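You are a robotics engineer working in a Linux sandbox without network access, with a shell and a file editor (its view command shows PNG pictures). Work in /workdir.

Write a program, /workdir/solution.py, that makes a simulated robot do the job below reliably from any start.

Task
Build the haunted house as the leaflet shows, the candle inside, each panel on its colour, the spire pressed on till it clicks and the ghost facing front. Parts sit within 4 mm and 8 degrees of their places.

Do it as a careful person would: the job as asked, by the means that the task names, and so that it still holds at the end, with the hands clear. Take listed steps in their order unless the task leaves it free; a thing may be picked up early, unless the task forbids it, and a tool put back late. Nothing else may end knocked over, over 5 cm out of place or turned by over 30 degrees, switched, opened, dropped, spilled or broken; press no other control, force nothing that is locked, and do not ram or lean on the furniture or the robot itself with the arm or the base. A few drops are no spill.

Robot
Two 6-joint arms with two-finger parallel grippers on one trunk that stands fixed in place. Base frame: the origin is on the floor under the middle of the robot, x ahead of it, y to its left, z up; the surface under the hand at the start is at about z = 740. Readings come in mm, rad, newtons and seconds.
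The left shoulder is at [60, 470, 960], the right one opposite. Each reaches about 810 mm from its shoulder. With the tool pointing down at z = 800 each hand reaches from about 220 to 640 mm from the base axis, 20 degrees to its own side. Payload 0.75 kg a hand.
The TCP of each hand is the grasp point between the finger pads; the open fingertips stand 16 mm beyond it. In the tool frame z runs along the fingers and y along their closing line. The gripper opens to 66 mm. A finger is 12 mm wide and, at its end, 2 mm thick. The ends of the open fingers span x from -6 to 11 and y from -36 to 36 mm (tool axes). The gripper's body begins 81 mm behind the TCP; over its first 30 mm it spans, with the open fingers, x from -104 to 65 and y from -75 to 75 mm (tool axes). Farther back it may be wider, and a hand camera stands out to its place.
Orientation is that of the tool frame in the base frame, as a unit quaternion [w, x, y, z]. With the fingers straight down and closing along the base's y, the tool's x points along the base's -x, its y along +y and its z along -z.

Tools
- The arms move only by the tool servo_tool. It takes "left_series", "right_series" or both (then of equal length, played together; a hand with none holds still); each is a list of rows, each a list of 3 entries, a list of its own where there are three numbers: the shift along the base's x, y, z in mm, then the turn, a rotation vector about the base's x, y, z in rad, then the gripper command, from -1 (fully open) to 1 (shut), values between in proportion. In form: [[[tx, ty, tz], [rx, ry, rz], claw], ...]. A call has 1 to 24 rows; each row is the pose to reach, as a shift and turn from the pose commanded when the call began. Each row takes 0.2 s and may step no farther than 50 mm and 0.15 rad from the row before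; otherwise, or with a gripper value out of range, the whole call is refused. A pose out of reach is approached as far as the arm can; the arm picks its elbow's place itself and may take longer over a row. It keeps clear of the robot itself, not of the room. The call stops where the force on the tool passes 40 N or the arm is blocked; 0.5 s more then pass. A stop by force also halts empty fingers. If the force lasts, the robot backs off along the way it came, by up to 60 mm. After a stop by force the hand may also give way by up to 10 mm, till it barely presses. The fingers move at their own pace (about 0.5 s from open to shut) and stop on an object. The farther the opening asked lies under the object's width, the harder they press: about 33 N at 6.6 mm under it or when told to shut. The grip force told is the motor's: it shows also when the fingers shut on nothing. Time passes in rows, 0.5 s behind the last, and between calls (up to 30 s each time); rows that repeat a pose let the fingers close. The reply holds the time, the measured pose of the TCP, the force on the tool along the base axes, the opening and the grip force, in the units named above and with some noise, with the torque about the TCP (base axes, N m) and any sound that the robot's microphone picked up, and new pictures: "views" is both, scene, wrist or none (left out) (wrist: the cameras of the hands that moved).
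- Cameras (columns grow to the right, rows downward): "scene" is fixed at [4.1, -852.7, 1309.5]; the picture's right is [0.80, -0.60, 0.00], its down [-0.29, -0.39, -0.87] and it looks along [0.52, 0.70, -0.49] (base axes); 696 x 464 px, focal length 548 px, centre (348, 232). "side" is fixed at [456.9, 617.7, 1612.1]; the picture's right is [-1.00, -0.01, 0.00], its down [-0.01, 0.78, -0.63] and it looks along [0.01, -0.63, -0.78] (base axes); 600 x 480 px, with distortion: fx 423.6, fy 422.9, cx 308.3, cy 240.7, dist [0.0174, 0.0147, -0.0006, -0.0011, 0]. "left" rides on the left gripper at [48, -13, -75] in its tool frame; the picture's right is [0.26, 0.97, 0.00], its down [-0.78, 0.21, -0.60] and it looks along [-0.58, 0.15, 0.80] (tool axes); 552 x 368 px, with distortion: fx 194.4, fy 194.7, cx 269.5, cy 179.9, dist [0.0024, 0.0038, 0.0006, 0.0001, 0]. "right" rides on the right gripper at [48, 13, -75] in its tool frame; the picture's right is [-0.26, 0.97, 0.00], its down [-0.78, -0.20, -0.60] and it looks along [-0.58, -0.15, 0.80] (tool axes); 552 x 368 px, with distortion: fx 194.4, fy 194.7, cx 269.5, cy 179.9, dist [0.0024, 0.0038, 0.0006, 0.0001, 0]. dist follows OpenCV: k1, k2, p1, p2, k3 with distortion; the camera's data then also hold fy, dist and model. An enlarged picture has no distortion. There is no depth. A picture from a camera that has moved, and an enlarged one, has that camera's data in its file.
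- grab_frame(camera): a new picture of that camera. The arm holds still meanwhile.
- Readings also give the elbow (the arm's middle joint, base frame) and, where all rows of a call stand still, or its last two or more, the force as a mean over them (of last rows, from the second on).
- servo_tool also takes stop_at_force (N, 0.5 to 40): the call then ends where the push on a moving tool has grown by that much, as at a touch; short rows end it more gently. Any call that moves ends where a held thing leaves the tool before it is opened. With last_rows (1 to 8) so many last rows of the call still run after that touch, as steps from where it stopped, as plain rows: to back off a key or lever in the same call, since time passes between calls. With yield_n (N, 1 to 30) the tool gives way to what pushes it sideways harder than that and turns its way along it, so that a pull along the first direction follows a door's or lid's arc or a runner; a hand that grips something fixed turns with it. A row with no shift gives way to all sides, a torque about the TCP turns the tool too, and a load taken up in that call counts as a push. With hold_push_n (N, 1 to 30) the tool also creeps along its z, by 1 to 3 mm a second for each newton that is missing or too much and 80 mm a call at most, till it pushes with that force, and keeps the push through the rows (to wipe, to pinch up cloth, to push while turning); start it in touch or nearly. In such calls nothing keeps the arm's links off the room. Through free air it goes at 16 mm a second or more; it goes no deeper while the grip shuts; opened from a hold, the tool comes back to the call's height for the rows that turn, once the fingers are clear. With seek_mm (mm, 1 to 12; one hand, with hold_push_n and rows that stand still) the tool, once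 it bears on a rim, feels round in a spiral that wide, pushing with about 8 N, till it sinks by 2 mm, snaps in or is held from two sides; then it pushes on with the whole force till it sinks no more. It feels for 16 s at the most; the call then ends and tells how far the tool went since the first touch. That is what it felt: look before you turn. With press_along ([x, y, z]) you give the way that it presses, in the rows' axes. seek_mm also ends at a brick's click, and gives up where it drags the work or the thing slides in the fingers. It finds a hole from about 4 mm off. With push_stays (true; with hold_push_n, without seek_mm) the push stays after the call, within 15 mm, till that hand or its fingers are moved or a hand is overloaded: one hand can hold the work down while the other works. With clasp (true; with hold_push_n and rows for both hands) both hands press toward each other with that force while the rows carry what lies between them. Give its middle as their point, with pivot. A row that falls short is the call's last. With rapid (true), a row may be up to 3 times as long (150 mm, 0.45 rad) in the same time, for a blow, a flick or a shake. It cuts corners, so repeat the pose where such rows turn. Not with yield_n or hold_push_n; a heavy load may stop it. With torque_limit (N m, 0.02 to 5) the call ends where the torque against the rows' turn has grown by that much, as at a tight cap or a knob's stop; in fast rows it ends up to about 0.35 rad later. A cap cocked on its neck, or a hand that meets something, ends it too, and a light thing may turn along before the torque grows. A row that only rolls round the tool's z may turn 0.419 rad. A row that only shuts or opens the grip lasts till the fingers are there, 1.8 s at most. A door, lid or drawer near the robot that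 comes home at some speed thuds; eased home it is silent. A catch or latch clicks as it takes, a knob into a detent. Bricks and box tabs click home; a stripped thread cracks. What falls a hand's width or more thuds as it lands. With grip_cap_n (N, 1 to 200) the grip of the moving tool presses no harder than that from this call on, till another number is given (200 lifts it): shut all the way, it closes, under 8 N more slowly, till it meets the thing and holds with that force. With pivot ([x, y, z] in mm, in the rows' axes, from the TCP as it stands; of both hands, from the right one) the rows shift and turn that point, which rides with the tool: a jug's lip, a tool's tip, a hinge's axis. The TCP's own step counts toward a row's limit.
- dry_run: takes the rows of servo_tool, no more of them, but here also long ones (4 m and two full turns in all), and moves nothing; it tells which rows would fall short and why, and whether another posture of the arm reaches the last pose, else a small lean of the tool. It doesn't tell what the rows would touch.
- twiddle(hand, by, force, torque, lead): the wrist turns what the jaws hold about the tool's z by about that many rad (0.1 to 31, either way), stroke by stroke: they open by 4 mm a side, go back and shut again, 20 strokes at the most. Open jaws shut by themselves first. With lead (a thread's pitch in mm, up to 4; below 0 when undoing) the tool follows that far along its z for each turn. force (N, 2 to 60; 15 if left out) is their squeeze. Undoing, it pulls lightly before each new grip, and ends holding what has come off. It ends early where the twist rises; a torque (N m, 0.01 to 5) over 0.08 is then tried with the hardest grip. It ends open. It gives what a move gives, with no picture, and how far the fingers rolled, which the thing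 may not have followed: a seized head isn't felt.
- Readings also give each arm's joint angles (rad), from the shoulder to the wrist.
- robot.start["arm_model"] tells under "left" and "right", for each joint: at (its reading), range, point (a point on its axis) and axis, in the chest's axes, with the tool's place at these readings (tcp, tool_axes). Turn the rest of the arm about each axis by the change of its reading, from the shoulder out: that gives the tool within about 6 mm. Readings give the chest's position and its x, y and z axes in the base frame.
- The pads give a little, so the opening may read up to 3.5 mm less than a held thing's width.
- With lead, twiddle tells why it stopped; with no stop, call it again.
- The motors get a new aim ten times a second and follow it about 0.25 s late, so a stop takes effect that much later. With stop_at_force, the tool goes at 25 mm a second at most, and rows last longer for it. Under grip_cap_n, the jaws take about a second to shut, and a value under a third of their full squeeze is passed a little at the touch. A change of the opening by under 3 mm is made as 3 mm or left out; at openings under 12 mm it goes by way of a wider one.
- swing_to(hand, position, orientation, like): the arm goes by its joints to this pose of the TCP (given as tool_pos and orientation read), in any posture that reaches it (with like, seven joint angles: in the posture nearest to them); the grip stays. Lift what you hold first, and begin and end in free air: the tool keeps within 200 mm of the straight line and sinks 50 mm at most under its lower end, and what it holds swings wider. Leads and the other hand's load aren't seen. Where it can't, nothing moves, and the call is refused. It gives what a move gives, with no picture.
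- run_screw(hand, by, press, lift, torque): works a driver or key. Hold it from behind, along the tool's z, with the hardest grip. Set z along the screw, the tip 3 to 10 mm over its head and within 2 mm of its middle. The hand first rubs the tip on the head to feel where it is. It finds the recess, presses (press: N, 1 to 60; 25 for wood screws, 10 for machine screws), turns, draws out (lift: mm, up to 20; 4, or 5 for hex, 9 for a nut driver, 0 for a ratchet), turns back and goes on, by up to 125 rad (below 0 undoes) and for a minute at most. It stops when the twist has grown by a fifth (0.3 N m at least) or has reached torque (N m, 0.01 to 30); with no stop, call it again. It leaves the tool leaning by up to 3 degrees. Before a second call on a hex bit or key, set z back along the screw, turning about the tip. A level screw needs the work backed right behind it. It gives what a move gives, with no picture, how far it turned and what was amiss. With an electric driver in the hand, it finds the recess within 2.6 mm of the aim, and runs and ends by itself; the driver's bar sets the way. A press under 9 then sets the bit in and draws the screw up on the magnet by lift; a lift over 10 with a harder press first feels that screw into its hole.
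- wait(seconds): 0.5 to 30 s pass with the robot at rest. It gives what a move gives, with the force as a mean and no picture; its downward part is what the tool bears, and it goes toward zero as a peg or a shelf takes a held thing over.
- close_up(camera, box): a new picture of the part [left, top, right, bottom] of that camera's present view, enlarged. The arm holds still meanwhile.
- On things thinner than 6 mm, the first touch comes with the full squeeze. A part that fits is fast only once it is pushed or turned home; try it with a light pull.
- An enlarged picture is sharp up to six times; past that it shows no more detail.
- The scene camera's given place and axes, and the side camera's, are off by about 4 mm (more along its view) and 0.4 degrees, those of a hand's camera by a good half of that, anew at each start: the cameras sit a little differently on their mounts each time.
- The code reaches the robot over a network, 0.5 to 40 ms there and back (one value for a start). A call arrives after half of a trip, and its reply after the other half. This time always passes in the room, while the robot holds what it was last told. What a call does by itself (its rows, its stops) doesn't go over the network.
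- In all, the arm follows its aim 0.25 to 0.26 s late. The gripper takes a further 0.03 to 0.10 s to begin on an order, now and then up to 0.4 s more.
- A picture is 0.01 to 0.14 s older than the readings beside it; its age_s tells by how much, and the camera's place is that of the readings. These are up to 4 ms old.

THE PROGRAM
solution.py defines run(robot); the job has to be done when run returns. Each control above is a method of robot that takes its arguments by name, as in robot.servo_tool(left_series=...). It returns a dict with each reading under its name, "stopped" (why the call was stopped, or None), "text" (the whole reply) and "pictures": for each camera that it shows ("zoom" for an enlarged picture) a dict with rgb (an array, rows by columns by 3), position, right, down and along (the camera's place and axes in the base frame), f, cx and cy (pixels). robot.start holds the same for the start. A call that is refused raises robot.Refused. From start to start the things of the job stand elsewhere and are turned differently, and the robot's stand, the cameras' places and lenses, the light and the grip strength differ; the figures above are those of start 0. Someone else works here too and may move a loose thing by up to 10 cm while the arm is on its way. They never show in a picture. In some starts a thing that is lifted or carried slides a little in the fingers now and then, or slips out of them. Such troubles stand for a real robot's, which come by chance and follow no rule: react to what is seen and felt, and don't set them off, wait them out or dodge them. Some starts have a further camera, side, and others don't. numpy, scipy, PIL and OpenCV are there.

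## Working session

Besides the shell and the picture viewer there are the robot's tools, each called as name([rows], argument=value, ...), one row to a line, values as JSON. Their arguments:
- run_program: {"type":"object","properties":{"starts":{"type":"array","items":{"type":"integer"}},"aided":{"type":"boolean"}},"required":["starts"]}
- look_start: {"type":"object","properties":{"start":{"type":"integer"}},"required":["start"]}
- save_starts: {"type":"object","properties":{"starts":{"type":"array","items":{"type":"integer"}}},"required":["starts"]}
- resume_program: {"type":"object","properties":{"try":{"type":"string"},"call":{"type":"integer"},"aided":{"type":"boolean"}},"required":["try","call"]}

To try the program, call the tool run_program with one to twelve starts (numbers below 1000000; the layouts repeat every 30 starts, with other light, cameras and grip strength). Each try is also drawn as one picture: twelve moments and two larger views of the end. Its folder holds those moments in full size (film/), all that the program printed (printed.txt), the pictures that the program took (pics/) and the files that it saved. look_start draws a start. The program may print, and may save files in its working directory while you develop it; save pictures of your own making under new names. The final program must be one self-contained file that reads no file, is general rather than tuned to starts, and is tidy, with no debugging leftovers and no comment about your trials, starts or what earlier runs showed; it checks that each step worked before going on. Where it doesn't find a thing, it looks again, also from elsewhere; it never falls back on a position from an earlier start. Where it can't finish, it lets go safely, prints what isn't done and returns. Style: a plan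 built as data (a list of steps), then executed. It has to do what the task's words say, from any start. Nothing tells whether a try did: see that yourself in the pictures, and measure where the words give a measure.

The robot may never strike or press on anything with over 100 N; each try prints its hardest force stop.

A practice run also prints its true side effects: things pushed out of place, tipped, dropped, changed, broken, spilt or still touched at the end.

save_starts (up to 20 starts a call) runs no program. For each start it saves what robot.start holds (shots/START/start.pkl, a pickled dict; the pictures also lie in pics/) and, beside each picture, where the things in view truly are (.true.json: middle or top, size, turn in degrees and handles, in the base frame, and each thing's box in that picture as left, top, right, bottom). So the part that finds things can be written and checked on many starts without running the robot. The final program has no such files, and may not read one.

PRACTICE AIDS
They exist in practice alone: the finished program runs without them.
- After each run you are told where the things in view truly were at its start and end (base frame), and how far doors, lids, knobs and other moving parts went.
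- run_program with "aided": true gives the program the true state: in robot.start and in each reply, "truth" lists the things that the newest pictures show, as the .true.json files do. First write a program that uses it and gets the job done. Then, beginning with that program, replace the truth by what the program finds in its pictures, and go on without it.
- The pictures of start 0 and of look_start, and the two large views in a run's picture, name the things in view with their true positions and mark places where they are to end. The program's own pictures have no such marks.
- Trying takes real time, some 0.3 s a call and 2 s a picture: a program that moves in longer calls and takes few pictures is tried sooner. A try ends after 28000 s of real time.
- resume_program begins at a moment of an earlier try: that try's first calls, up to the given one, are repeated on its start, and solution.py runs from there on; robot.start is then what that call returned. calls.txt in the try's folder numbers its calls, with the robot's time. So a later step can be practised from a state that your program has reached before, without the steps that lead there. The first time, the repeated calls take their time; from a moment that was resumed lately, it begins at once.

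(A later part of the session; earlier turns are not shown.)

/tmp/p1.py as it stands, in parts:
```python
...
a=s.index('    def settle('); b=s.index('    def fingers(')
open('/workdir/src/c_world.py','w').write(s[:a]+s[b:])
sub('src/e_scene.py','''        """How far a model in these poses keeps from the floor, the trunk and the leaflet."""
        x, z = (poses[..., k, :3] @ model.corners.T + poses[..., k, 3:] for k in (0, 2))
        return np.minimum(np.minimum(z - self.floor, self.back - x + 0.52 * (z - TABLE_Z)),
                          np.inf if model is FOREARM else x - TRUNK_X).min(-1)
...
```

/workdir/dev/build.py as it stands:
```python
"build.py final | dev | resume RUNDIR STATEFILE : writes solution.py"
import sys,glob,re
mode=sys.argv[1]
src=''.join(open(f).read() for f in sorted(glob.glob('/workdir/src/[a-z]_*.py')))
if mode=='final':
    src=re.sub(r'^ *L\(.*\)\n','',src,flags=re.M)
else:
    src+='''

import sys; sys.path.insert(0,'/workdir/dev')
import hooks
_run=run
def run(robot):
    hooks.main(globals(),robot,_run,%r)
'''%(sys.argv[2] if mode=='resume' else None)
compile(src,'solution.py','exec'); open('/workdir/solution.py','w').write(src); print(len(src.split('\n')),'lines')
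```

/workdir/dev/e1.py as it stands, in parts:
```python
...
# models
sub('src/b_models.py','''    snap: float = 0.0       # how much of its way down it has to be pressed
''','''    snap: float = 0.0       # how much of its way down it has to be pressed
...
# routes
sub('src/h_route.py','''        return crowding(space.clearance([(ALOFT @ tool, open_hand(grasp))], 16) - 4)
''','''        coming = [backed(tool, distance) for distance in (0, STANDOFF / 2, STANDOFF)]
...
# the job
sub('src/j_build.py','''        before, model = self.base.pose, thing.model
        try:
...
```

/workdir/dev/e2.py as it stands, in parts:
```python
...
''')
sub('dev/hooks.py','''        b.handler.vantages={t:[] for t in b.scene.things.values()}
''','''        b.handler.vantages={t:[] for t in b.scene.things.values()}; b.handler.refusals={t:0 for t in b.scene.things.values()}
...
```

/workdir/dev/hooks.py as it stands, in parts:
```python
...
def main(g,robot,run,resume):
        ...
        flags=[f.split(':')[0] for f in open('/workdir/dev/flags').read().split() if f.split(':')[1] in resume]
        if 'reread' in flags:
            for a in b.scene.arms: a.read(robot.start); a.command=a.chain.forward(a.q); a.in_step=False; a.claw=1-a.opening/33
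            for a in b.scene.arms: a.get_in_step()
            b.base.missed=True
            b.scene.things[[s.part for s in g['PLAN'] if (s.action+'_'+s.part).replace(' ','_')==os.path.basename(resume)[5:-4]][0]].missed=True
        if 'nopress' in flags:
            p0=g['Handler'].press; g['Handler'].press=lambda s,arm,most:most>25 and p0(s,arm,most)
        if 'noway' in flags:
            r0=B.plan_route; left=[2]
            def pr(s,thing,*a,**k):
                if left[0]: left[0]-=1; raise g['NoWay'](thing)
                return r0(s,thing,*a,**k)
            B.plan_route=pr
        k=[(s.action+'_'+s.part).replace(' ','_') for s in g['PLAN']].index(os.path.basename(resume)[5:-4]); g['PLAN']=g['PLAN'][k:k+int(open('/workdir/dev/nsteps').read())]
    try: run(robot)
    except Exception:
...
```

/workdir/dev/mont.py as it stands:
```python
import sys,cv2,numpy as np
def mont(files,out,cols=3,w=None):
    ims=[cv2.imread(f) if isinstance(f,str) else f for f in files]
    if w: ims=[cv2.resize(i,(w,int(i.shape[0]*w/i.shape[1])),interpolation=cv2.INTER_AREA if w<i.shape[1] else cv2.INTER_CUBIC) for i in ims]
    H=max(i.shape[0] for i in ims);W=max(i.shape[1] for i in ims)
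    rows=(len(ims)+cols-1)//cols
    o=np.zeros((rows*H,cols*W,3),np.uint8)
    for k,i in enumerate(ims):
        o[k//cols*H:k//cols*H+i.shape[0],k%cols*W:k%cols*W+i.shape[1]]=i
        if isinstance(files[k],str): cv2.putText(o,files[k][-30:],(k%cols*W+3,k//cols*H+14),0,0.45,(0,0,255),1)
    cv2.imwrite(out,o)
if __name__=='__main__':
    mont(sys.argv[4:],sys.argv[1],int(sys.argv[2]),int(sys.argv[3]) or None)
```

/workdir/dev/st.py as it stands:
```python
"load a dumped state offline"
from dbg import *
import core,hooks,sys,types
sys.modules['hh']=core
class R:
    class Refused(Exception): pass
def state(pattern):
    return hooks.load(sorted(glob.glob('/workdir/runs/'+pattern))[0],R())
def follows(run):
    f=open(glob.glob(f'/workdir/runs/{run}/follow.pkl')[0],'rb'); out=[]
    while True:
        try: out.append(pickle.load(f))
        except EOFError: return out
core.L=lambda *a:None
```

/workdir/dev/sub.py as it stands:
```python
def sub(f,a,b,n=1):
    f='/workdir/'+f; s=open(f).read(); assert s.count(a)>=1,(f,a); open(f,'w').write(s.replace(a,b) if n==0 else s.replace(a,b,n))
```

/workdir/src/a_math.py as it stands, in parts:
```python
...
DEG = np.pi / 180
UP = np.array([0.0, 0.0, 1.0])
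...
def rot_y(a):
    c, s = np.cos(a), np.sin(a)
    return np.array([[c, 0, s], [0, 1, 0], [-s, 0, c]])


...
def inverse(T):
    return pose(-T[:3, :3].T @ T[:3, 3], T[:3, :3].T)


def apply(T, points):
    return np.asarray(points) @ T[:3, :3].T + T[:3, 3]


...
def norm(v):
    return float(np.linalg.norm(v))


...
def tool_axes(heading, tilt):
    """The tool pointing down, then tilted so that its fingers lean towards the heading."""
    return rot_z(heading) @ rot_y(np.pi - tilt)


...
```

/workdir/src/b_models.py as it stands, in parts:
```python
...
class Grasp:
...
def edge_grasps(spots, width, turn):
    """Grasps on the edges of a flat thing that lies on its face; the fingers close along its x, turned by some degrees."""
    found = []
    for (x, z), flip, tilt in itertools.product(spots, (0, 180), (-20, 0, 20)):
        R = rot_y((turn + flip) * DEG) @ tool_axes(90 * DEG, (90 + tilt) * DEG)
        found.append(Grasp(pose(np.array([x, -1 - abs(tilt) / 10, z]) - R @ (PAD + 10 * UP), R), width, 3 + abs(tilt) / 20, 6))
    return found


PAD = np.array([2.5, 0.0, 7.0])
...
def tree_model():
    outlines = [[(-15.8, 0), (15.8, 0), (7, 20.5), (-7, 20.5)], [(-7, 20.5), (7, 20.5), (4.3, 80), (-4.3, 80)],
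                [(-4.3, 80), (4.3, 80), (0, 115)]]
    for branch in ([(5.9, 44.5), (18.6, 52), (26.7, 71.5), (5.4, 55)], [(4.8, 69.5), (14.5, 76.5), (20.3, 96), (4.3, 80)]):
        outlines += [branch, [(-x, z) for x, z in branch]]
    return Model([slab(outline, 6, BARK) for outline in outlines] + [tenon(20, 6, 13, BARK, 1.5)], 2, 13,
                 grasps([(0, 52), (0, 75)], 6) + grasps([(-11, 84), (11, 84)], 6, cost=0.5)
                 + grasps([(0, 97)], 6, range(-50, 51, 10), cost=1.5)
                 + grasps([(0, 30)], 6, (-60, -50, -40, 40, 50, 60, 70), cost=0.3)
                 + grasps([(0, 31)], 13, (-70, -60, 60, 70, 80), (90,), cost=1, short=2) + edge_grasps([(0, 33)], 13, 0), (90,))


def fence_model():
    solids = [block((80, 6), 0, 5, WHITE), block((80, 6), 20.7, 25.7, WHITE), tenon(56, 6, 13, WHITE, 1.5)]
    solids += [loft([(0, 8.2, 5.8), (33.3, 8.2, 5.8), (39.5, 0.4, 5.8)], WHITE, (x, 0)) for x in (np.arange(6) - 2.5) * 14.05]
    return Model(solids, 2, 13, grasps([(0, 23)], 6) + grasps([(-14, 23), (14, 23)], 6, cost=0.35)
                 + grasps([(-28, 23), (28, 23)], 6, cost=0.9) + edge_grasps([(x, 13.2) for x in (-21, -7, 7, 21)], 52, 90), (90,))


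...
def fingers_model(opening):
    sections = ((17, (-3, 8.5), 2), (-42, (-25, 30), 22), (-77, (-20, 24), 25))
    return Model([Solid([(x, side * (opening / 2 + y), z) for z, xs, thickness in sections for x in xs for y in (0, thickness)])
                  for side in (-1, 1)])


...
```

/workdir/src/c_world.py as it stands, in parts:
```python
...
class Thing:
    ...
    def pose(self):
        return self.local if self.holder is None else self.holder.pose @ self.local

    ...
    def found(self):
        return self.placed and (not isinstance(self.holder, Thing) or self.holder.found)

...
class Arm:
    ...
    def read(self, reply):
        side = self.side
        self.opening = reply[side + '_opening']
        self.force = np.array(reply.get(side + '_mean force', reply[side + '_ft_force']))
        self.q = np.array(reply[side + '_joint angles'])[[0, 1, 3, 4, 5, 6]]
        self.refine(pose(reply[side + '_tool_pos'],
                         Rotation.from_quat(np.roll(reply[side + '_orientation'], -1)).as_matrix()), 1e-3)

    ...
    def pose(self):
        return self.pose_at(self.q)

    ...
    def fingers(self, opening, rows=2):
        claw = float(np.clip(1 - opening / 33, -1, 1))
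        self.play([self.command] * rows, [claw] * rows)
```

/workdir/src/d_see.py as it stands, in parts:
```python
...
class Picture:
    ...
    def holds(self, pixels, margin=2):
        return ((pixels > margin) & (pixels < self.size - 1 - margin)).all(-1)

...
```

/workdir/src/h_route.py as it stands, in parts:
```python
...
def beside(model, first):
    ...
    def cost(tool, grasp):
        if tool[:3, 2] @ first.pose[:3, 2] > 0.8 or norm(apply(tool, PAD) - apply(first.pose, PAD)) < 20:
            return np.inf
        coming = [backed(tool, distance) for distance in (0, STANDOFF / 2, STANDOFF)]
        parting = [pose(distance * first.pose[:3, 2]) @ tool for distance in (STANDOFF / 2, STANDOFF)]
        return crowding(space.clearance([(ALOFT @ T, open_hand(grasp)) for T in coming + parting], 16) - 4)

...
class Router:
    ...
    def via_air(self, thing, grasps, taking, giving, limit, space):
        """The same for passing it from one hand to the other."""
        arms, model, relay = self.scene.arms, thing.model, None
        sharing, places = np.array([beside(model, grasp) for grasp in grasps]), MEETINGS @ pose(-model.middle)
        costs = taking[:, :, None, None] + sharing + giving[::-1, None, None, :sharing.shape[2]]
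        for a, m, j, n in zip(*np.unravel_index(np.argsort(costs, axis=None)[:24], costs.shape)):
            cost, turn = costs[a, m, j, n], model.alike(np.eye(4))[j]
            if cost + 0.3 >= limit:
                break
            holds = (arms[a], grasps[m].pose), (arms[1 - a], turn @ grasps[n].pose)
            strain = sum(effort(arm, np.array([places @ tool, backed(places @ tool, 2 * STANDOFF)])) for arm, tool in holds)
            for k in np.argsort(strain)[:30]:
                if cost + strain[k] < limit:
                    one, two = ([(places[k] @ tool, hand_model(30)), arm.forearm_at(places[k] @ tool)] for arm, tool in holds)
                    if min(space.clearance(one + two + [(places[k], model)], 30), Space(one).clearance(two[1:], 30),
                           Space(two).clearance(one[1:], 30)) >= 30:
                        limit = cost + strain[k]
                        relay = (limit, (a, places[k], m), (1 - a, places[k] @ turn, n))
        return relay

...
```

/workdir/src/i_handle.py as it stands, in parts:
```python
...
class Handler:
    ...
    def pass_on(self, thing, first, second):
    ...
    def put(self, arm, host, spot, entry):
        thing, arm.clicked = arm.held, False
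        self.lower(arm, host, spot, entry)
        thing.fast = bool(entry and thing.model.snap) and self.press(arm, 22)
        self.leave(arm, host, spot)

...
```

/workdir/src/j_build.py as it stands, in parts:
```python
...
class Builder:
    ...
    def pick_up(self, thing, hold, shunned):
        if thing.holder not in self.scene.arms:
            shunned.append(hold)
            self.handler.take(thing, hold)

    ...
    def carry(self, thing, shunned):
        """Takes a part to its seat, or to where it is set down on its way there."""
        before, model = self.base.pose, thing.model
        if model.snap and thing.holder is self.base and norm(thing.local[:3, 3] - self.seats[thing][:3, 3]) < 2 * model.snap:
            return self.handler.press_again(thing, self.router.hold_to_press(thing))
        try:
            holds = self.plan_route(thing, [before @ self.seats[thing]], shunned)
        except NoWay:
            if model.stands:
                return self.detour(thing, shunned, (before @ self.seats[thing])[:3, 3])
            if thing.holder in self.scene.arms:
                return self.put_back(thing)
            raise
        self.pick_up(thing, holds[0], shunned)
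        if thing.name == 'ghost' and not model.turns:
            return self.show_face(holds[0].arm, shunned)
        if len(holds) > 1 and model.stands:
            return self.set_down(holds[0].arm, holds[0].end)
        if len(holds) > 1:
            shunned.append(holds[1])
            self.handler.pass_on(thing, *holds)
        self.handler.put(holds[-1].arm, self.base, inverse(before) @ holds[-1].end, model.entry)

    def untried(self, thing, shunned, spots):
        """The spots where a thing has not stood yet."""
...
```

```bash
cd /workdir && cat > /tmp/p.py <<'EOF'
import sys; sys.path.insert(0,'dev')
from sub import sub
sub('src/b_models.py','''    for (x, z), flip, tilt in itertools.product(spots, (0, 180), (-20, 0, 20)):
        R = rot_y((turn + flip) * DEG) @ tool_axes(90 * DEG, (90 + tilt) * DEG)
        found.append(Grasp(pose(np.array([x, -1 - abs(tilt) / 10, z]) - R @ (PAD + 10 * UP), R), width, 3 + abs(tilt) / 20, 6))
''','''    for (x, z), flip, tilt in itertools.product(spots, (0, 180), (-35, -18, 0, 18, 35)):
        R = rot_y((turn + flip) * DEG) @ tool_axes(90 * DEG, (90 + tilt) * DEG)
        tip = PAD + (3.5 * np.sign(tilt) * np.sign(R[1, 0] * tilt), 0, 10)
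        found.append(Grasp(pose(np.array([x, -1 - abs(tilt) / 25, z]) - R @ tip, R), width, 3 + abs(tilt) / 12, 6))
''')
sub('src/h_route.py','''        costs = taking[:, :, None, None] + sharing + giving[::-1, None, None, :sharing.shape[2]]
''','''        if thing.holder is None:    # from the table it may have to be passed there and back
            giving = np.minimum(giving, (sharing + giving[::-1, None, None]).min((2, 3)) + model.bother)
        costs = taking[:, :, None, None] + sharing + giving[::-1, None, None, :sharing.shape[2]]
''')
sub('src/j_build.py','''        self.pick_up(thing, holds[0], shunned)
        if thing.name == 'ghost' and not model.turns:''','''        loose = thing.holder is None
        self.pick_up(thing, holds[0], shunned)
        if thing.name == 'ghost' and not model.turns:''')
sub('src/j_build.py','''            self.handler.pass_on(thing, *holds)
        self.handler.put(holds[-1].arm, self.base, inverse(before) @ holds[-1].end, model.entry)
''','''            self.handler.pass_on(thing, *holds)
        if len(holds) == 1 or not loose:
            self.handler.put(holds[-1].arm, self.base, inverse(before) @ holds[-1].end, model.entry)
''')
EOF
python /tmp/p.py && cd dev && python - <<'EOF'
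from st import *
np.set_printoptions(precision=1,suppress=True)
for g in core.edge_grasps([(0,33)],13,0): print(g.pose[:3,2].round(2), g.pose[1,0].round(2), 'lowest',core.apply(g.pose,core.fingers_model(20).corners)[:,1].max().round(2))
EOF
python t100.py
```

```text
[ 0.   0.8 -0.6] -0.57 lowest -1.25
[ 0.   0.9 -0.3] -0.31 lowest -1.1
[0. 1. 0.] 0.0 lowest -1.0
[0.  0.9 0.3] 0.31 lowest -0.95
[0.  0.8 0.6] 0.57 lowest -0.97
[-0.   0.8  0.6] -0.57 lowest -1.25
[-0.   0.9  0.3] -0.31 lowest -1.1
[-0.  1. -0.] 0.0 lowest -1.0
[-0.   0.9 -0.3] 0.31 lowest -0.95
[ 0.   0.8 -0.6] 0.57 lowest -0.97
tree 93 91 10
fence 1 115 115 40
207 tree normal 1.6 [('left', 0.0)] 0.4
     [651.4 432.2 760.4] inf [('left', 0.0, 0.3)] 5.0
     [701.6 267.2 740. ] inf [('left', 0.0, 0.3)] 0.2
207 fence 2 normal 3.0 [('left', 0.0)] 0.4
     [615. 245. 740.] 16.4 [('left', 6, 4.5), ('right', 0.0, 0.9)] 6.3
     [640.  375.  760.3] 15.1 [('left', 6, 3.0), ('right', 0.0, 0.9)] 0.2
208 tree normal 0.5 [('left', 0.0)] 0.4
     [615.5 396.3 760. ] 12.9 [('left', 6, 3.0), ('right', 0.0, 1.5)] 0.3
     [708.8 281.5 740. ] inf [('left', 0.0, 0.3)] 0.2
208 fence 2 normal 5.3 [('left', 0.0), ('right', 0.0)] 0.5
     [490.  360.  759.8] 9.3 [('left', 6, 3.0), ('right', 0.0, 0.35)] 0.5
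     [585.  355.  759.8] 9.3 [('left', 6, 3.0), ('right', 0.0, 0.35)] 0.4
209 tree normal 4.7 [('left', 0.0), ('right', 0.0)] 0.5
     [594.  209.8 760.3] 7.5 [('left', 0.0, 1.0), ('right', 0.0, 0.0)] 0.4
     [608.4 159.5 740. ] inf [('left', 0.0, 0.3)] 0.3
209 fence 2 normal 0.4 [('left', 0.0)] 0.4
     [575.  205.  760.3] 12.7 [('left', 6, 3.0), ('right', 0.0, 1.2)] 0.3
     [535.  275.  760.3] 12.3 [('left', 6, 3.0), ('right', 0.0, 1.2)] 0.3
210 tree normal 0.3 [('left', 0.0)] 0.4
     [694.5 295.9 740. ] inf [('left', 0.0, 0.3)] 0.2
     [615.5 346.1 760.2] 17.4 [('left', 6, 4.5), ('right', 0.0, 1.5)] 0.3
210 fence 2 normal 6.6 [('left', 0.0), ('right', 0.0)] 0.4
     [615.  305.  760.1] 10.3 [('left', 6, 3.0), ('right', 0.0, 0.9)] 0.2
     [545.  275.  760.1] 10.3 [('left', 6, 3.0), ('right', 0.0, 0.9)] 0.3
211 tree normal 5.1 [('left', 0.0), ('right', 0.0)] 0.4
     [651.4 202.6 760.1] inf [('left', 0.0, 0.3)] 0.3
     [701.6  59.1 740. ] inf [('left', 0.0, 0.3)] 0.3
211 fence 2 normal 0.6 [('left', 0.0)] 0.4
     [515. 115. 760.] 12.4 [('left', 6, 3.0), ('right', 6, 5.916666666666666)] 0.3
     [645. 180. 760.] inf [('left', 0.0, 0.3)] 0.2
212 tree normal 0.6 [('left', 0.0)] 0.5
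     [708.8 231.3 740. ] inf [('left', 0.0, 0.3)] 0.3
     [629.9 346.1 760.1] 12.9 [('left', 6, 3.0), ('right', 0.0, 1.5)] 0.3
212 fence 2 normal 1.9 [('left', 0.0)] 0.6
     [615.  335.  760.1] 9.5 [('left', 6, 3.0), ('right', 0.0, 0.35)] 0.4
     [575.  260.  760.1] 9.5 [('left', 6, 3.0), ('right', 0.0, 0.35)] 0.4
```

```bash
cd /workdir && cat > /tmp/p.py <<'EOF'
import sys; sys.path.insert(0,'dev')
from sub import sub
sub('src/b_models.py','''        tip = PAD + (3.5 * np.sign(tilt) * np.sign(R[1, 0] * tilt), 0, 10)
''','''        tip = PAD + (3.5 * np.sign(tilt), 0, 10)
''')
sub('src/h_route.py','''        if tool[:3, 2] @ first.pose[:3, 2] > 0.8 or norm(''','''        if grasp.sink or tool[:3, 2] @ first.pose[:3, 2] > 0.8 or norm(''')
sub('src/h_route.py','''            giving = np.minimum(giving, (sharing + giving[::-1, None, None]).min((2, 3)) + model.bother)
''','''            back = (sharing + giving[::-1, None, None]).min((2, 3)) + [grasp.cost for grasp in grasps]
            giving = np.minimum(giving, back + model.bother)
''')
sub('dev/hooks.py','''        if 'noway' in flags:''','''        if 'drop' in flags:
            H,A=g['Handler'],g['Arm']; t0_,p0_=H.take,A.play; armed=[0]
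            def take(s,thing,hold):
                t0_(s,thing,hold); armed[0]+=1
            def play(a,commands,claws=None,**o):
                if armed[0]==1 and a.held and claws is None and len(commands)>4:
                    armed[0]=2; k=int(open('/workdir/dev/droprow').read())
                    p0_(a,commands[:k]+commands[k-1:k]*2); L0('DROP at',a.held.pose[:3,3]); a.fingers(30,4); a.fingers(0,6)
                return p0_(a,commands,claws,**o)
            H.take,A.play=take,play
        if 'noway' in flags:''')
EOF
python /tmp/p.py && echo "drop:041" > dev/flags && echo 2 > dev/droprow && echo 1 > dev/nsteps && python dev/build.py resume '041_start*/state/*install_fence_2.pkl,041_start*/state/*install_tree.pkl' && ls runs/041_start2{07,08,09,10,11,12,13,14}/state/*install_{fence_2,tree}.pkl
```

```text
2684 lines
runs/041_start207/state/0779_install_tree.pkl
runs/041_start207/state/0862_install_fence_2.pkl
runs/041_start208/state/0705_install_tree.pkl
runs/041_start208/state/0794_install_fence_2.pkl
runs/041_start209/state/0750_install_tree.pkl
runs/041_start209/state/0868_install_fence_2.pkl
runs/041_start210/state/0671_install_tree.pkl
runs/041_start210/state/0752_install_fence_2.pkl
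runs/041_start211/state/0673_install_tree.pkl
runs/041_start211/state/1093_install_fence_2.pkl
runs/041_start212/state/0752_install_tree.pkl
runs/041_start212/state/0828_install_fence_2.pkl
runs/041_start213/state/0696_install_tree.pkl
runs/041_start213/state/0778_install_fence_2.pkl
runs/041_start214/state/0801_install_tree.pkl
runs/041_start214/state/0900_install_fence_2.pkl
```

resume_program(try="041_start208", call=794)

```text
start 208: the program ran to its end; ended at 1579 s after 128 calls; force stops 0; side effects: none; picture: runs/044_start208/film.png
truly, at the start (base frame, mm): haunted house base middle [501.0, -8.0, 761.0], turned -70.0 degrees; battery candle middle [316.0, 204.0, 767.0], turned -87.0 degrees; corner post middle [580.0, -240.0, 810.0], turned -85.0 degrees; corner post middle [585.0, -298.0, 810.0], turned -85.0 degrees; corner post middle [590.0, -356.0, 810.0], turned -85.0 degrees; corner post middle [595.0, -414.0, 810.0], turned -85.0 degrees; door panel middle [546.0, 410.0, 795.0], turned -77.0 degrees; bat panel middle [453.0, 387.0, 795.0], turned -77.0 degrees; cat panel middle [593.0, 421.0, 795.0], turned -77.0 degrees; web panel middle [500.0, 399.0, 795.0], turned -77.0 degrees; ceiling plate middle [321.0, 342.0, 784.0], turned 80.0 degrees; house roof middle [356.0, -334.0, 775.0], turned -16.0 degrees; bare tree middle [624.0, 301.0, 811.0], turned -77.0 degrees; little ghost middle [525.0, -390.0, 780.0], turned -85.0 degrees; picket fence middle [484.0, 267.0, 773.0], turned -77.0 degrees; picket fence middle [554.0, 284.0, 773.0], turned -77.0 degrees
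truly, at the end (base frame, mm): haunted house base middle [370.0, 45.0, 761.0], turned -58.0 degrees; battery candle middle [403.0, 66.0, 785.0], turned 21.0 degrees; corner post middle [335.0, 82.0, 822.0], turned -59.0 degrees; corner post middle [387.0, -3.0, 822.0], turned -58.0 degrees; corner post middle [420.0, 134.0, 822.0], turned -149.0 degrees; corner post middle [473.0, 49.0, 822.0], turned -150.0 degrees; door panel middle [361.0, 40.0, 821.0], turned -58.0 degrees; bat panel middle [429.0, 23.0, 821.0], turned -149.0 degrees; cat panel middle [377.0, 108.0, 821.0], turned 31.0 degrees; web panel middle [447.0, 92.0, 821.0], turned -58.0 degrees; ceiling plate middle [404.0, 65.0, 916.0], turned -59.0 degrees; house roof middle [404.0, 64.0, 913.0], turned 121.0 degrees; bare tree middle [347.0, 157.0, 823.0], turned -58.0 degrees; little ghost middle [404.0, -59.0, 792.0], turned -59.0 degrees; picket fence middle [244.0, 67.0, 785.0], turned 122.0 degrees; picket fence middle [551.0, 282.0, 786.0], turned -74.0 degrees
the fence 2 slipped out; trying again
Stopped: the fence 2 is nowhere to be seen. Not done: install fence 2
time 189 cpu 27
```

```bash
cd /workdir && cut -c1-150 runs/044_start208/log.txt | head -50; ls runs/044_start208/fit/*.jpg | wc -l; python dev/mont.py /tmp/m.png 3 500 $(ls runs/044_start208/fit/*.jpg | sed -n 5,13p)
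```

```text
   0 resume /workdir/runs/041_start208/state/0794_install_fence_2.pkl 0.018129394938551487
   0 ===== install fence 2 794 cpu 1
   4 route fence 2 5.3 14.0 [('left', array([286.,  -7., 990.]), array([14.,  0., 23.])), ('right', array([331., -75., 772.]), array([-28.,   0.,  23.
  10 stops [np.float64(110.0), 40.0]
  12   p1 l panel rack sh 0.91 n 297 su 2 [ 1.1  1.1 -0.2  0.1 -0.   0. ]
  12   p1 l fence 2 sh 0.98 n 96 su 0 [-0.2  0.6  0.   0.1 -0.1 -0.1]
  14   p2 l panel rack sh 0.99 n 242 su 1 [ 0.2  0.7 -0.3  0.1 -0.  -0. ]
  14   p2 l fence 2 sh 0.96 n 163 su 1 [-0.1 -0.6  0.2 -0.   0.2  0. ]
  16   p3 l panel rack sh 0.99 n 213 su 0 [ 0.1  0.2 -0.1  0.   0.   0. ]
  16   p3 l fence 2 sh 0.97 n 189 su 0 [-0.   0.   0.   0.   0.1  0.1]
  17 reach miss [-0.2  0.8 -0.2] [ 0.  -0.   0.2]
  18 grip 5.0 [-0.2  0.  -0.2 -0.   0.  -0. ]
  20 lifted [ 0.1  0.3 30.2] [ 1.4 -0.5 -3. ]
  21   p4 l fence 2 sh 0.98 n 99 su 0 [-0.4  0.1  0.4  0.1 -0.2  0.3]
  23 DROP at [549.3 285.7 811.6]
  25 TROUBLE the fence 2 slipped out
  33   p6 l fence 2 sh 0.34 n 70 su 2 [ 1.5  5.7  0.2 -0.8  0.5 -0.8]
  33   p6 l fence 2 sh 0.41 n 37 su 2 [ 1.3  2.3 -0.1  0.2  0.3  9.5]
  33   p6 l fence 2 sh 0.17 n 69 su 0 [ 0.1 -1.  -0.   0.   0.2  3.3]
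  33   p6 l fence 2 sh 0.26 n 51 su 7 [ 9.5 -1.8  0.7 -0.4 -0.3 14.6]
  36   p7 l fence 2 sh 0.46 n 89 su 4 [1.5 8.4 0.6 1.1 0.2 5.6]
  36   p7 l fence 2 sh 0.06 n 27 su 2 [-8.6  2.4  0.1  0.4 -0.1  1. ]
  36   p7 l fence 2 sh 0.07 n 25 su 4 [  3.   -7.8  -0.1   0.2   0.2 -11. ]
  36   p7 l fence 2 sh 0.05 n 33 su 0 [-0.6  2.7  0.1 -0.  -0.  -3.9]
  39   p8 l fence 2 sh 0.29 n 24 su 1 [ 0.7  4.6 -0.1 -0.1 -0.1 -6.4]
  39   p8 l fence 2 sh 0.14 n 22 su 2 [ 5.3 -6.2  0.3  0.2 -0.1  1.7]
  39   p8 l fence 2 sh 0.17 n 74 su 6 [  0.1   3.    0.    0.    0.  -16.6]
  43   p9 r fence 2 sh 0.10 n 39 su 1 [ 3.2  2.4  0.3  0.3  0.2 -0.4]
  43   p9 r fence 2 sh 0.33 n 77 su 17 [22.9  2.8  0.7  0.2  0.5 13.3]
  43   p9 r fence 2 sh 0.12 n 54 su 6 [14.7  6.4  0.3 -0.2  0.   1.6]
  51   p11 r fence 2 sh 0.05 n 20 su 4 [ 6.4  1.2  0.4 -0.1 -0.1 11.7]
  51   p11 r fence 2 sh 0.09 n 19 su 1 [-0.4  1.3 -0.  -0.1  0.3 -5.2]
  51   p11 r fence 2 sh 0.09 n 26 su 5 [12.9  1.7  0.8  0.1  0.2  2.8]
  58   p13 l fence 2 sh 0.39 n 62 su 5 [-6.4  1.   0.1  0.2 -1.8  3.3]
  58   p13 l fence 2 sh 0.09 n 34 su 5 [-11.6  -9.4  -0.    0.1   0.    2.6]
  58   p13 l fence 2 sh 0.19 n 44 su 2 [ 4.5 -2.5  0.3 -0.3 -0.3  6.2]
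  58   p13 l fence 2 sh 0.08 n 22 su 2 [ 7.1  0.2  0.3 -0.3 -0.1  6.4]
  66   p15 l fence 2 sh 0.06 n 44 su 1 [-3.6 -0.8 -0.3  0.1 -0.   4.1]
  66   p15 l fence 2 sh 0.28 n 26 su 1 [-2.4  4.  -0.6  0.5 -0.1  2.8]
  66   p15 l fence 2 sh 0.12 n 85 su 6 [10.3 -4.1  0.4 -0.5 -0.4 10.5]
  76   p17 l fence 2 sh 0.06 n 40 su 0 [-2.6 -0.3  0.1 -0.4 -0.3 -1.4]
  76   p17 l fence 2 sh 0.06 n 20 su 0 [ 1.7 -3.   0.1  0.1  0.   2.3]
  76   p17 l fence 2 sh 0.13 n 26 su 1 [ 4.6  2.2 -0.  -0.1  0.  -3.4]
  80   p18 r fence 2 sh 0.22 n 69 su 3 [-1.3 -0.1 -0.6 -1.3  0.7  6.6]
  80   p18 r fence 2 sh 0.26 n 127 su 1 [ 4.5  0.7  0.1  0.3 -0.1 -3.3]
  80   p18 r fence 2 sh 0.54 n 74 su 7 [  1.2  -3.8  -1.2  -1.    1.4 -12.2]
  95   p21 l fence 2 sh 0.12 n 67 su 5 [  4.4  -0.3  -0.4   0.1   0.5 -14.2]
  95   p21 l fence 2 sh 0.51 n 77 su 2 [-1.8 -1.2 -0.8  0.   0.4 -6.2]
  95   p21 l fence 2 sh 0.12 n 40 su 1 [-1.4 -7.1 -0.2 -0.1 -0.3 -2.1]
 102 search fence 2 False
44
```

View /tmp/m.png

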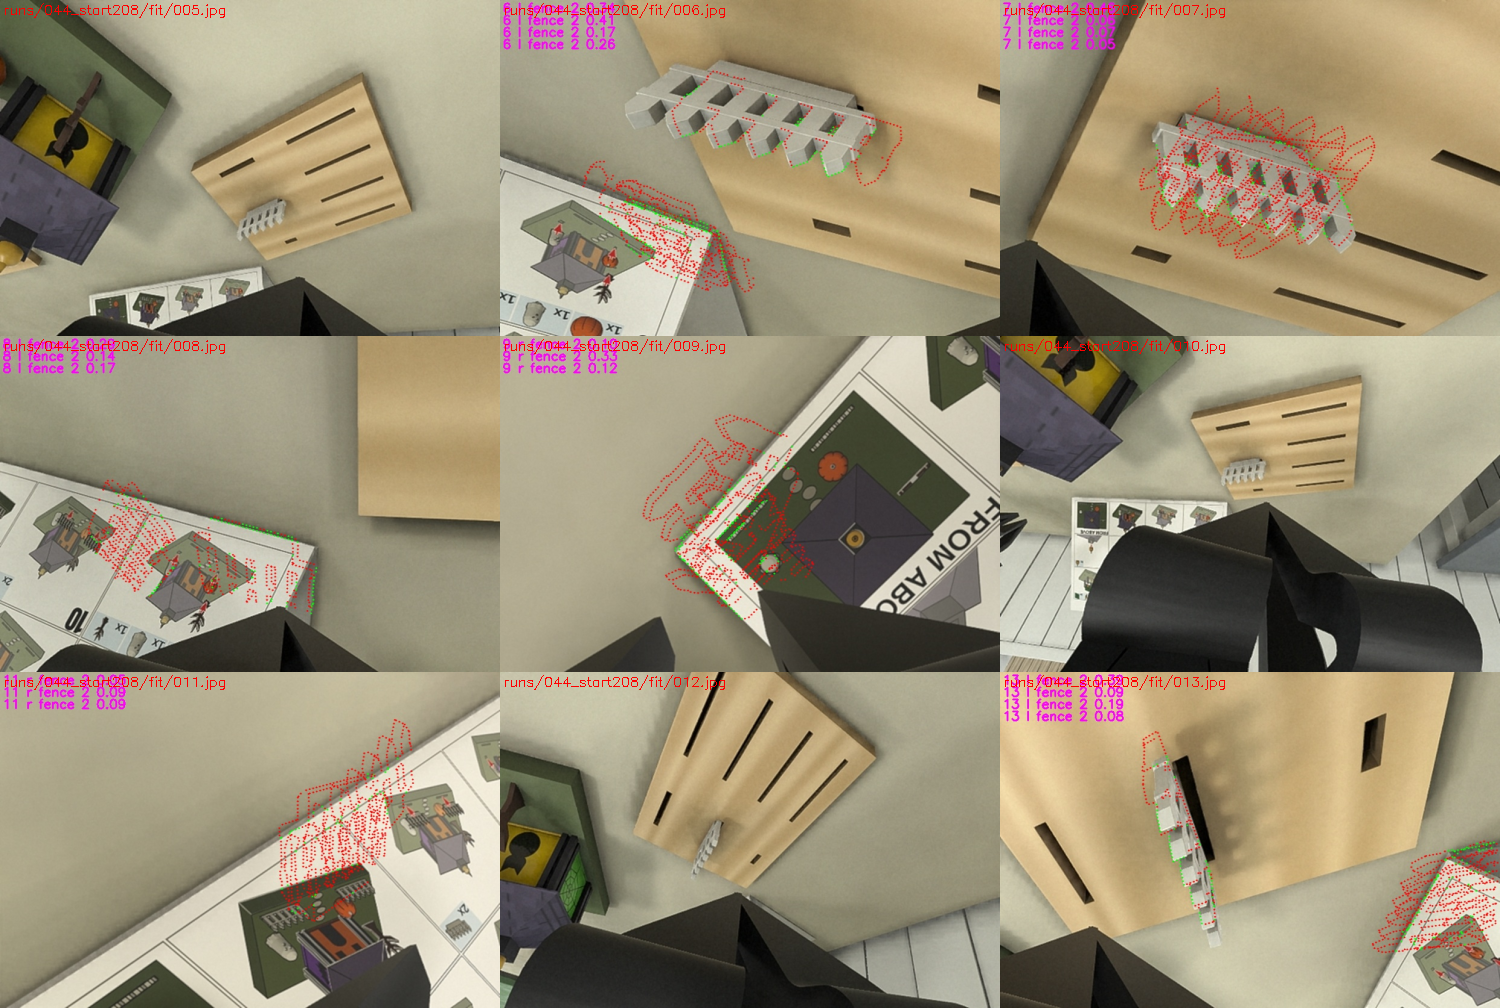

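```bash
cd /workdir && sed -i 's/13, 0), (90,))/13, 0), (0, 90))/; s/52, 90), (90,))/52, 90), (0, 90))/' src/b_models.py && grep -n "edge_grasps" src/b_models.py && echo 5 > dev/droprow && python dev/build.py resume '041_start*/state/*install_fence_2.pkl,041_start*/state/*install_tree.pkl'
```

```text
67:def edge_grasps(spots, width, turn):
170:                 + grasps([(0, 31)], 13, (-70, -60, 60, 70, 80), (90,), cost=1, short=2) + edge_grasps([(0, 33)], 13, 0), (0, 90))
177:                 + grasps([(-28, 23), (28, 23)], 6, cost=0.9) + edge_grasps([(x, 13.2) for x in (-21, -7, 7, 21)], 52, 90), (0, 90))
2684 lines
```

resume_program(try="041_start208", call=794)

```text
start 208: the program ran to its end; ended at 1463 s after 98 calls; force stops 0; side effects: none; picture: runs/045_start208/film.png
truly, at the start (base frame, mm): haunted house base middle [501.0, -8.0, 761.0], turned -70.0 degrees; battery candle middle [316.0, 204.0, 767.0], turned -87.0 degrees; corner post middle [580.0, -240.0, 810.0], turned -85.0 degrees; corner post middle [585.0, -298.0, 810.0], turned -85.0 degrees; corner post middle [590.0, -356.0, 810.0], turned -85.0 degrees; corner post middle [595.0, -414.0, 810.0], turned -85.0 degrees; door panel middle [546.0, 410.0, 795.0], turned -77.0 degrees; bat panel middle [453.0, 387.0, 795.0], turned -77.0 degrees; cat panel middle [593.0, 421.0, 795.0], turned -77.0 degrees; web panel middle [500.0, 399.0, 795.0], turned -77.0 degrees; ceiling plate middle [321.0, 342.0, 784.0], turned 80.0 degrees; house roof middle [356.0, -334.0, 775.0], turned -16.0 degrees; bare tree middle [624.0, 301.0, 811.0], turned -77.0 degrees; little ghost middle [525.0, -390.0, 780.0], turned -85.0 degrees; picket fence middle [484.0, 267.0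, 773.0], turned -77.0 degrees; picket fence middle [554.0, 284.0, 773.0], turned -77.0 degrees
truly, at the end (base frame, mm): haunted house base middle [370.0, 45.0, 761.0], turned -58.0 degrees; corner post middle [335.0, 82.0, 822.0], turned -59.0 degrees; corner post middle [387.0, -3.0, 822.0], turned -58.0 degrees; corner post middle [420.0, 134.0, 822.0], turned -149.0 degrees; corner post middle [473.0, 49.0, 822.0], turned -150.0 degrees; door panel middle [361.0, 40.0, 821.0], turned -58.0 degrees; bat panel middle [429.0, 23.0, 821.0], turned -149.0 degrees; cat panel middle [377.0, 108.0, 821.0], turned 31.0 degrees; web panel middle [447.0, 92.0, 821.0], turned -58.0 degrees; ceiling plate middle [404.0, 65.0, 916.0], turned -59.0 degrees; house roof middle [404.0, 64.0, 913.0], turned 121.0 degrees; bare tree middle [347.0, 157.0, 823.0], turned -58.0 degrees; little ghost middle [404.0, -59.0, 792.0], turned -59.0 degrees; picket fence middle [244.0, 67.0, 785.0], turned 122.0 degrees; picket fence middle [333.0, -77.0, 785.0], turned 121.0 degrees; toy pumpkin middle [295.0, 58.0, 792.0], turned 42.0 degrees
the fence 2 slipped out; trying again
The haunted house is built.
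time 144 cpu 14
```

```bash
cd /workdir && cut -c1-170 runs/045_start208/log.txt | sed -n '14,200p' | grep -v "sh 0.[0-4]" | head -80; python dev/mont.py /tmp/m.png 4 400 $(ls runs/045_start208/fit/*.jpg | sed -n 5,20p)
```

```text
  21   p4 l fence 2 sh 0.97 n 97 su 1 [-0.3  0.   0.4 -0.6 -0.7  0.1]
  24 DROP at [530.4 273.1 859. ]
  26 TROUBLE the fence 2 slipped out
  41   p8 l fence 2 sh 0.86 n 173 su 0 [-2.5  0.7  0.2  0.2  0.1 -3.2]
  42   p8 l fence 2 sh 0.86 n 169 su 0 [-0.1  0.1  0.1  0.1  0.  -0. ]
  45   p9 l fence 2 sh 0.98 n 195 su 1 [ 0.   0.3  0.1 -0.2 -0.  -0.2]
  45 search fence 2 True
  45 route fence 2 5.3 14.0 [('left', array([286.,  -7., 990.]), array([28.,  0., 23.])), ('right', array([331., -75., 772.]), array([-14.,   0.,  23.]))]
  49 stops [np.float64(110.0), 40.0]
  52   p10 l fence 2 sh 0.93 n 200 su 1 [ 0.7 -0.1 -0.   0.  -0.1  0.1]
  54   p11 l fence 2 sh 0.89 n 221 su 0 [ 0.2  0.2 -0.1  0.  -0.   0. ]
  55   p12 l fence 2 sh 0.88 n 204 su 0 [-0.1 -0.1 -0.1  0.  -0.   0. ]
  57 reach miss [-0.6  0.3 -0.4] [0.1 0.1 0.3]
  58 grip 5.0 [-0.6  0.  -0.4  0.   0.1 -0. ]
  60 lifted [-0.5  0.3 29.6] [-1.2  0.  -2.5]
  61   p13 l fence 2 sh 0.78 n 100 su 0 [-0.4  0.   0.5  0.1 -0.4  0.3]
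  61   p13 l fence 2 sh 0.79 n 102 su 0 [-0.4 -0.   0.6  0.  -0.4  0.1]
  77   p14 r fence 2 sh 0.95 n 334 su 1 [-0.6  0.  -1.3 -0.1  0.3  0.2]
  78 stops [np.float64(110.0), np.float64(57.5), 40.0]
  84   p15 r fence 2 sh 0.94 n 61 su 6 [-1.9 -0.4 -1.3 -0.2 -0.1 -0.1]
  87   p16 r fence 2 sh 0.98 n 69 su 2 [-0.8 -0.4 -0.5 -0.   0.2  0.1]
  88   p17 r fence 2 sh 0.99 n 86 su 1 [-0.7  0.1 -0.3  0.   0.1  0. ]
  90   p18 r fence 2 sh 0.97 n 101 su 1 [-0.3 -0.3 -0.5 -0.1  0.  -0. ]
  92 reach miss [-0.4 -0.4  1.5] [ 0.2  0.1 -0. ]
  94 grip 5.0 [-0.4 -0.   1.5 -0.  -0.1  0. ]
  98   p19 r fence 2 sh 0.95 n 42 su 0 [-0.3 -0.3 -0.3 -0.2 -0.  -0.1]
  98 route fence 2 0.4 14.0 [('right', array([331., -75., 772.]), array([-15.,  -0.,  24.]))]
 114   p20 l base sh 1.00 n 259 su 3 [ 1.2 -0.1  0.2  0.1  0.1 -0.3]
 114   p20 l fence 2 sh 0.95 n 66 su 1 [-0.7 -0.  -0.1 -0.1  0.6 -0.3]
 114   p21 r base sh 0.98 n 90 su 2 [-0.8 -0.3 -0.3 -0.   0.   0. ]
 114   p21 r fence 2 sh 0.94 n 32 su 1 [ 0.3  0.   0.  -0.  -0.1  0.1]
 116 miss 16 [ -0.5  -0.2 -18.1] [-0.2  0.6 -0.1]
 117   p22 l base sh 1.00 n 259 su 1 [0.1 0.2 0.1 0.  0.1 0. ]
 117   p22 l fence 2 sh 0.98 n 59 su 0 [-0.   0.2 -0.2 -0.   0.1 -0.1]
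 118   p23 r base sh 0.96 n 86 su 0 [-0.3  0.1  0.1  0.  -0.   0. ]
 118   p23 r fence 2 sh 0.95 n 33 su 0 [ 0.2  0.1  0.1 -0.  -0.1  0. ]
 118 miss 10 [  1.    0.4 -10.4] [0.1 0.4 0. ]
 119 miss 6 [ 1.   0.7 -7.7] [-0.   0.3 -0.1]
 120 miss 3 [ 1.   0.6 -4.2] [ 0.1  0.1 -0. ]
 122 miss 16 [  1.4   1.1 -17.6] [ 0.1 -0.1 -0.1]
 124   p24 l base sh 1.00 n 254 su 1 [ 0.   0.1  0.   0.   0.1 -0. ]
 124   p24 l fence 2 sh 0.98 n 60 su 0 [-0.2 -0.   0.2  0.   0.3 -0.1]
 124   p25 r base sh 0.96 n 93 su 1 [-0.4 -0.1  0.   0.  -0.   0. ]
 124   p25 r fence 2 sh 0.96 n 32 su 0 [ 0.2 -0.1 -0.   0.  -0.1  0. ]
 124 miss 10 [  1.4   1.2 -10.6] [ 0.2 -0.1 -0.2]
 125 miss 6 [ 0.2  0.7 -6.6] [ 0.1 -0.1 -0.1]
 126 miss 3 [-0.5 -0.4 -5. ] [-0.1  0.1  0.1]
 129    at 0 left [-0.4 -0.   1.8] [-1.7 -0.9  2.5]
 131    at 0 left [-0.4 -0.1  0.6] [-1.1 -2.   5.2]
 132   p26 l fence 2 sh 0.94 n 64 su 0 [-0.2 -0.1 -0.3  0.1  0.2 -0.1]
 132 is down [-0.5 -0.2  0.4  0.2  0.   0. ]
 137   p27 l base sh 1.00 n 242 su 1 [-0.2 -0.   0.1  0.   0.1  0. ]
 137   p27 l fence 2 sh 0.98 n 80 su 0 [-0.2 -0.3  0.3 -0.1 -0.   0.2]
 137   p28 r base sh 0.96 n 179 su 1 [-0.4  0.1 -0.2 -0.  -0.1  0.2]
 137   p28 r fence 2 sh 0.97 n 65 su 1 [-0.6  0.3  0.   0.   0.  -0.1]
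 137 PLACED fence 2 [ 0.5  0.3 -0.4  0.1 -0.  -0. ]
 144 END 892 cpu 14
```

View /tmp/m.png

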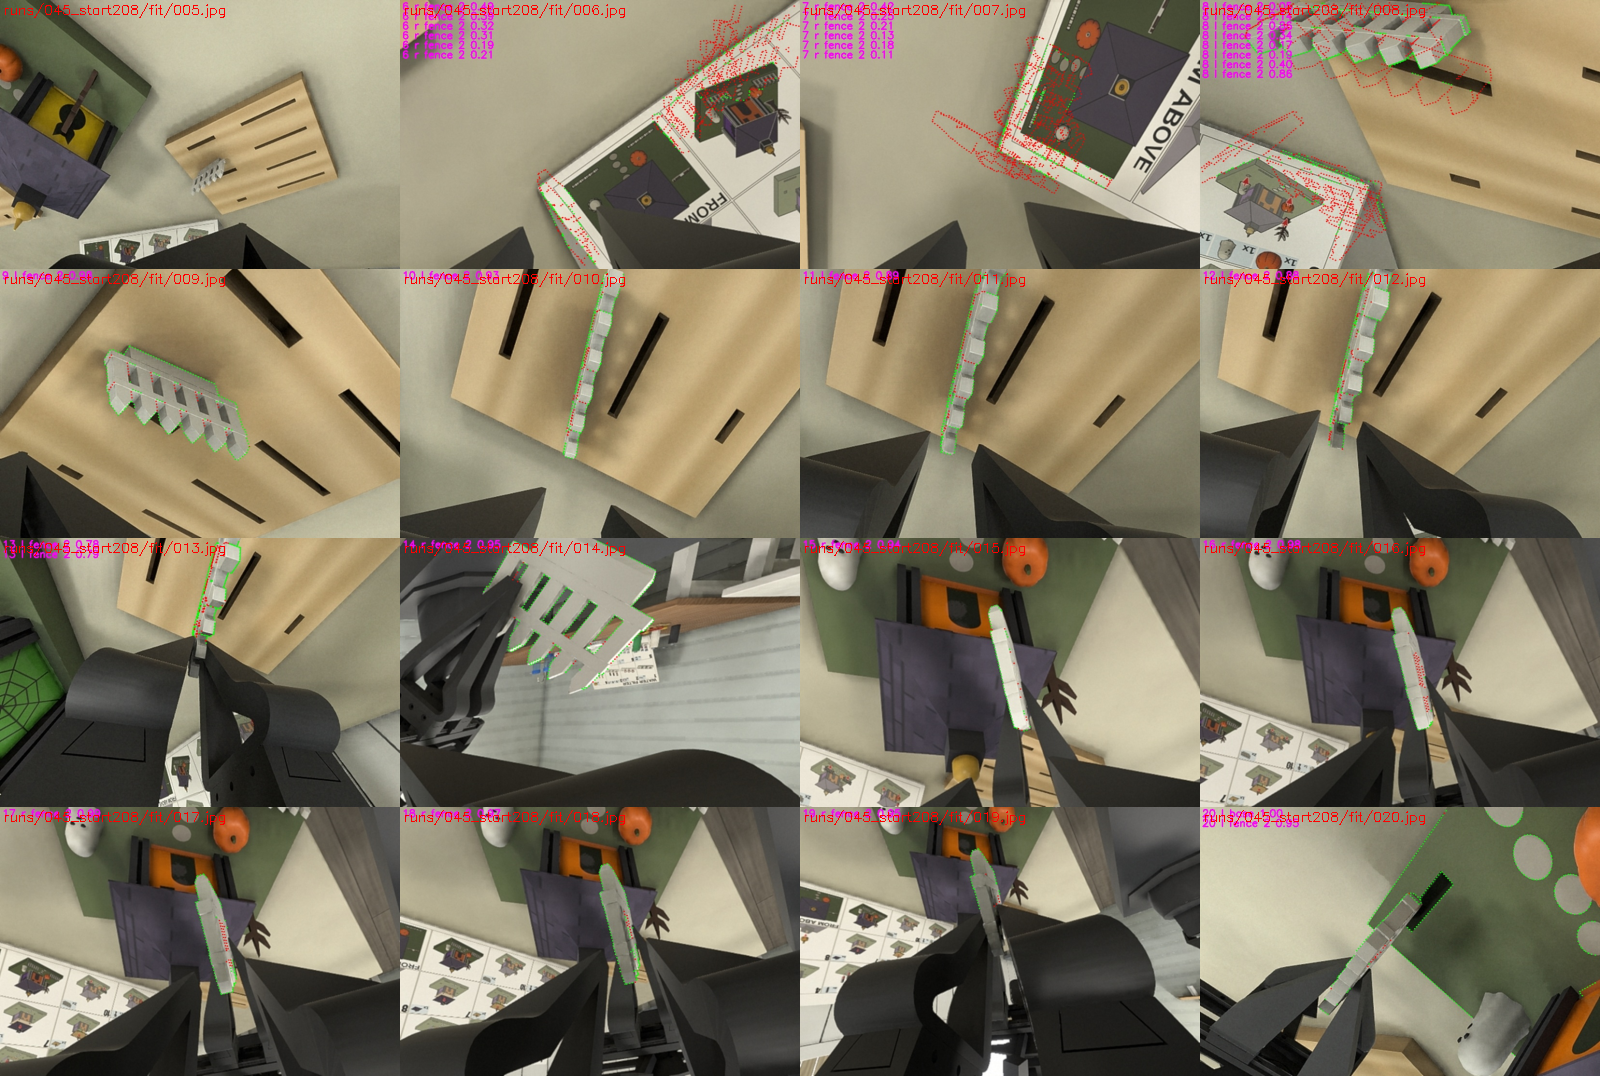

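```bash
cd /workdir && cat > /tmp/p.py <<'EOF'
import sys; sys.path.insert(0,'dev')
from sub import sub
sub('dev/hooks.py','''p0_(a,commands[:k]+commands[k-1:k]*2);''','''p0_(a,commands[:k]+[commands[k-1]@g['pose'](R=g['rot_x'](0.35))]*3);''')
EOF
python /tmp/p.py; echo 4 > dev/droprow
```

```text
(no output)
```

resume_program(try="041_start208", call=794)

```text
start 208: the program ran to its end; ended at 1450 s after 92 calls; force stops 0; side effects: none; picture: runs/046_start208/film.png
truly, at the start (base frame, mm): haunted house base middle [501.0, -8.0, 761.0], turned -70.0 degrees; battery candle middle [316.0, 204.0, 767.0], turned -87.0 degrees; corner post middle [580.0, -240.0, 810.0], turned -85.0 degrees; corner post middle [585.0, -298.0, 810.0], turned -85.0 degrees; corner post middle [590.0, -356.0, 810.0], turned -85.0 degrees; corner post middle [595.0, -414.0, 810.0], turned -85.0 degrees; door panel middle [546.0, 410.0, 795.0], turned -77.0 degrees; bat panel middle [453.0, 387.0, 795.0], turned -77.0 degrees; cat panel middle [593.0, 421.0, 795.0], turned -77.0 degrees; web panel middle [500.0, 399.0, 795.0], turned -77.0 degrees; ceiling plate middle [321.0, 342.0, 784.0], turned 80.0 degrees; house roof middle [356.0, -334.0, 775.0], turned -16.0 degrees; bare tree middle [624.0, 301.0, 811.0], turned -77.0 degrees; little ghost middle [525.0, -390.0, 780.0], turned -85.0 degrees; picket fence middle [484.0, 267.0, 773.0], turned -77.0 degrees; picket fence middle [554.0, 284.0, 773.0], turned -77.0 degrees
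truly, at the end (base frame, mm): haunted house base middle [370.0, 45.0, 761.0], turned -58.0 degrees; corner post middle [335.0, 82.0, 822.0], turned -59.0 degrees; corner post middle [387.0, -3.0, 822.0], turned -58.0 degrees; corner post middle [420.0, 134.0, 822.0], turned -149.0 degrees; corner post middle [473.0, 49.0, 822.0], turned -150.0 degrees; door panel middle [361.0, 40.0, 821.0], turned -58.0 degrees; bat panel middle [429.0, 23.0, 821.0], turned -149.0 degrees; cat panel middle [377.0, 108.0, 821.0], turned 31.0 degrees; web panel middle [447.0, 92.0, 821.0], turned -58.0 degrees; ceiling plate middle [404.0, 65.0, 916.0], turned -59.0 degrees; house roof middle [404.0, 64.0, 913.0], turned 121.0 degrees; bare tree middle [347.0, 157.0, 823.0], turned -58.0 degrees; little ghost middle [404.0, -59.0, 792.0], turned -59.0 degrees; picket fence middle [244.0, 67.0, 785.0], turned 122.0 degrees; picket fence middle [333.0, -77.0, 785.0], turned -59.0 degrees; toy pumpkin middle [295.0, 58.0, 792.0], turned 42.0 degrees
the fence 2 slipped out; trying again
The haunted house is built.
time 136 cpu 13
```

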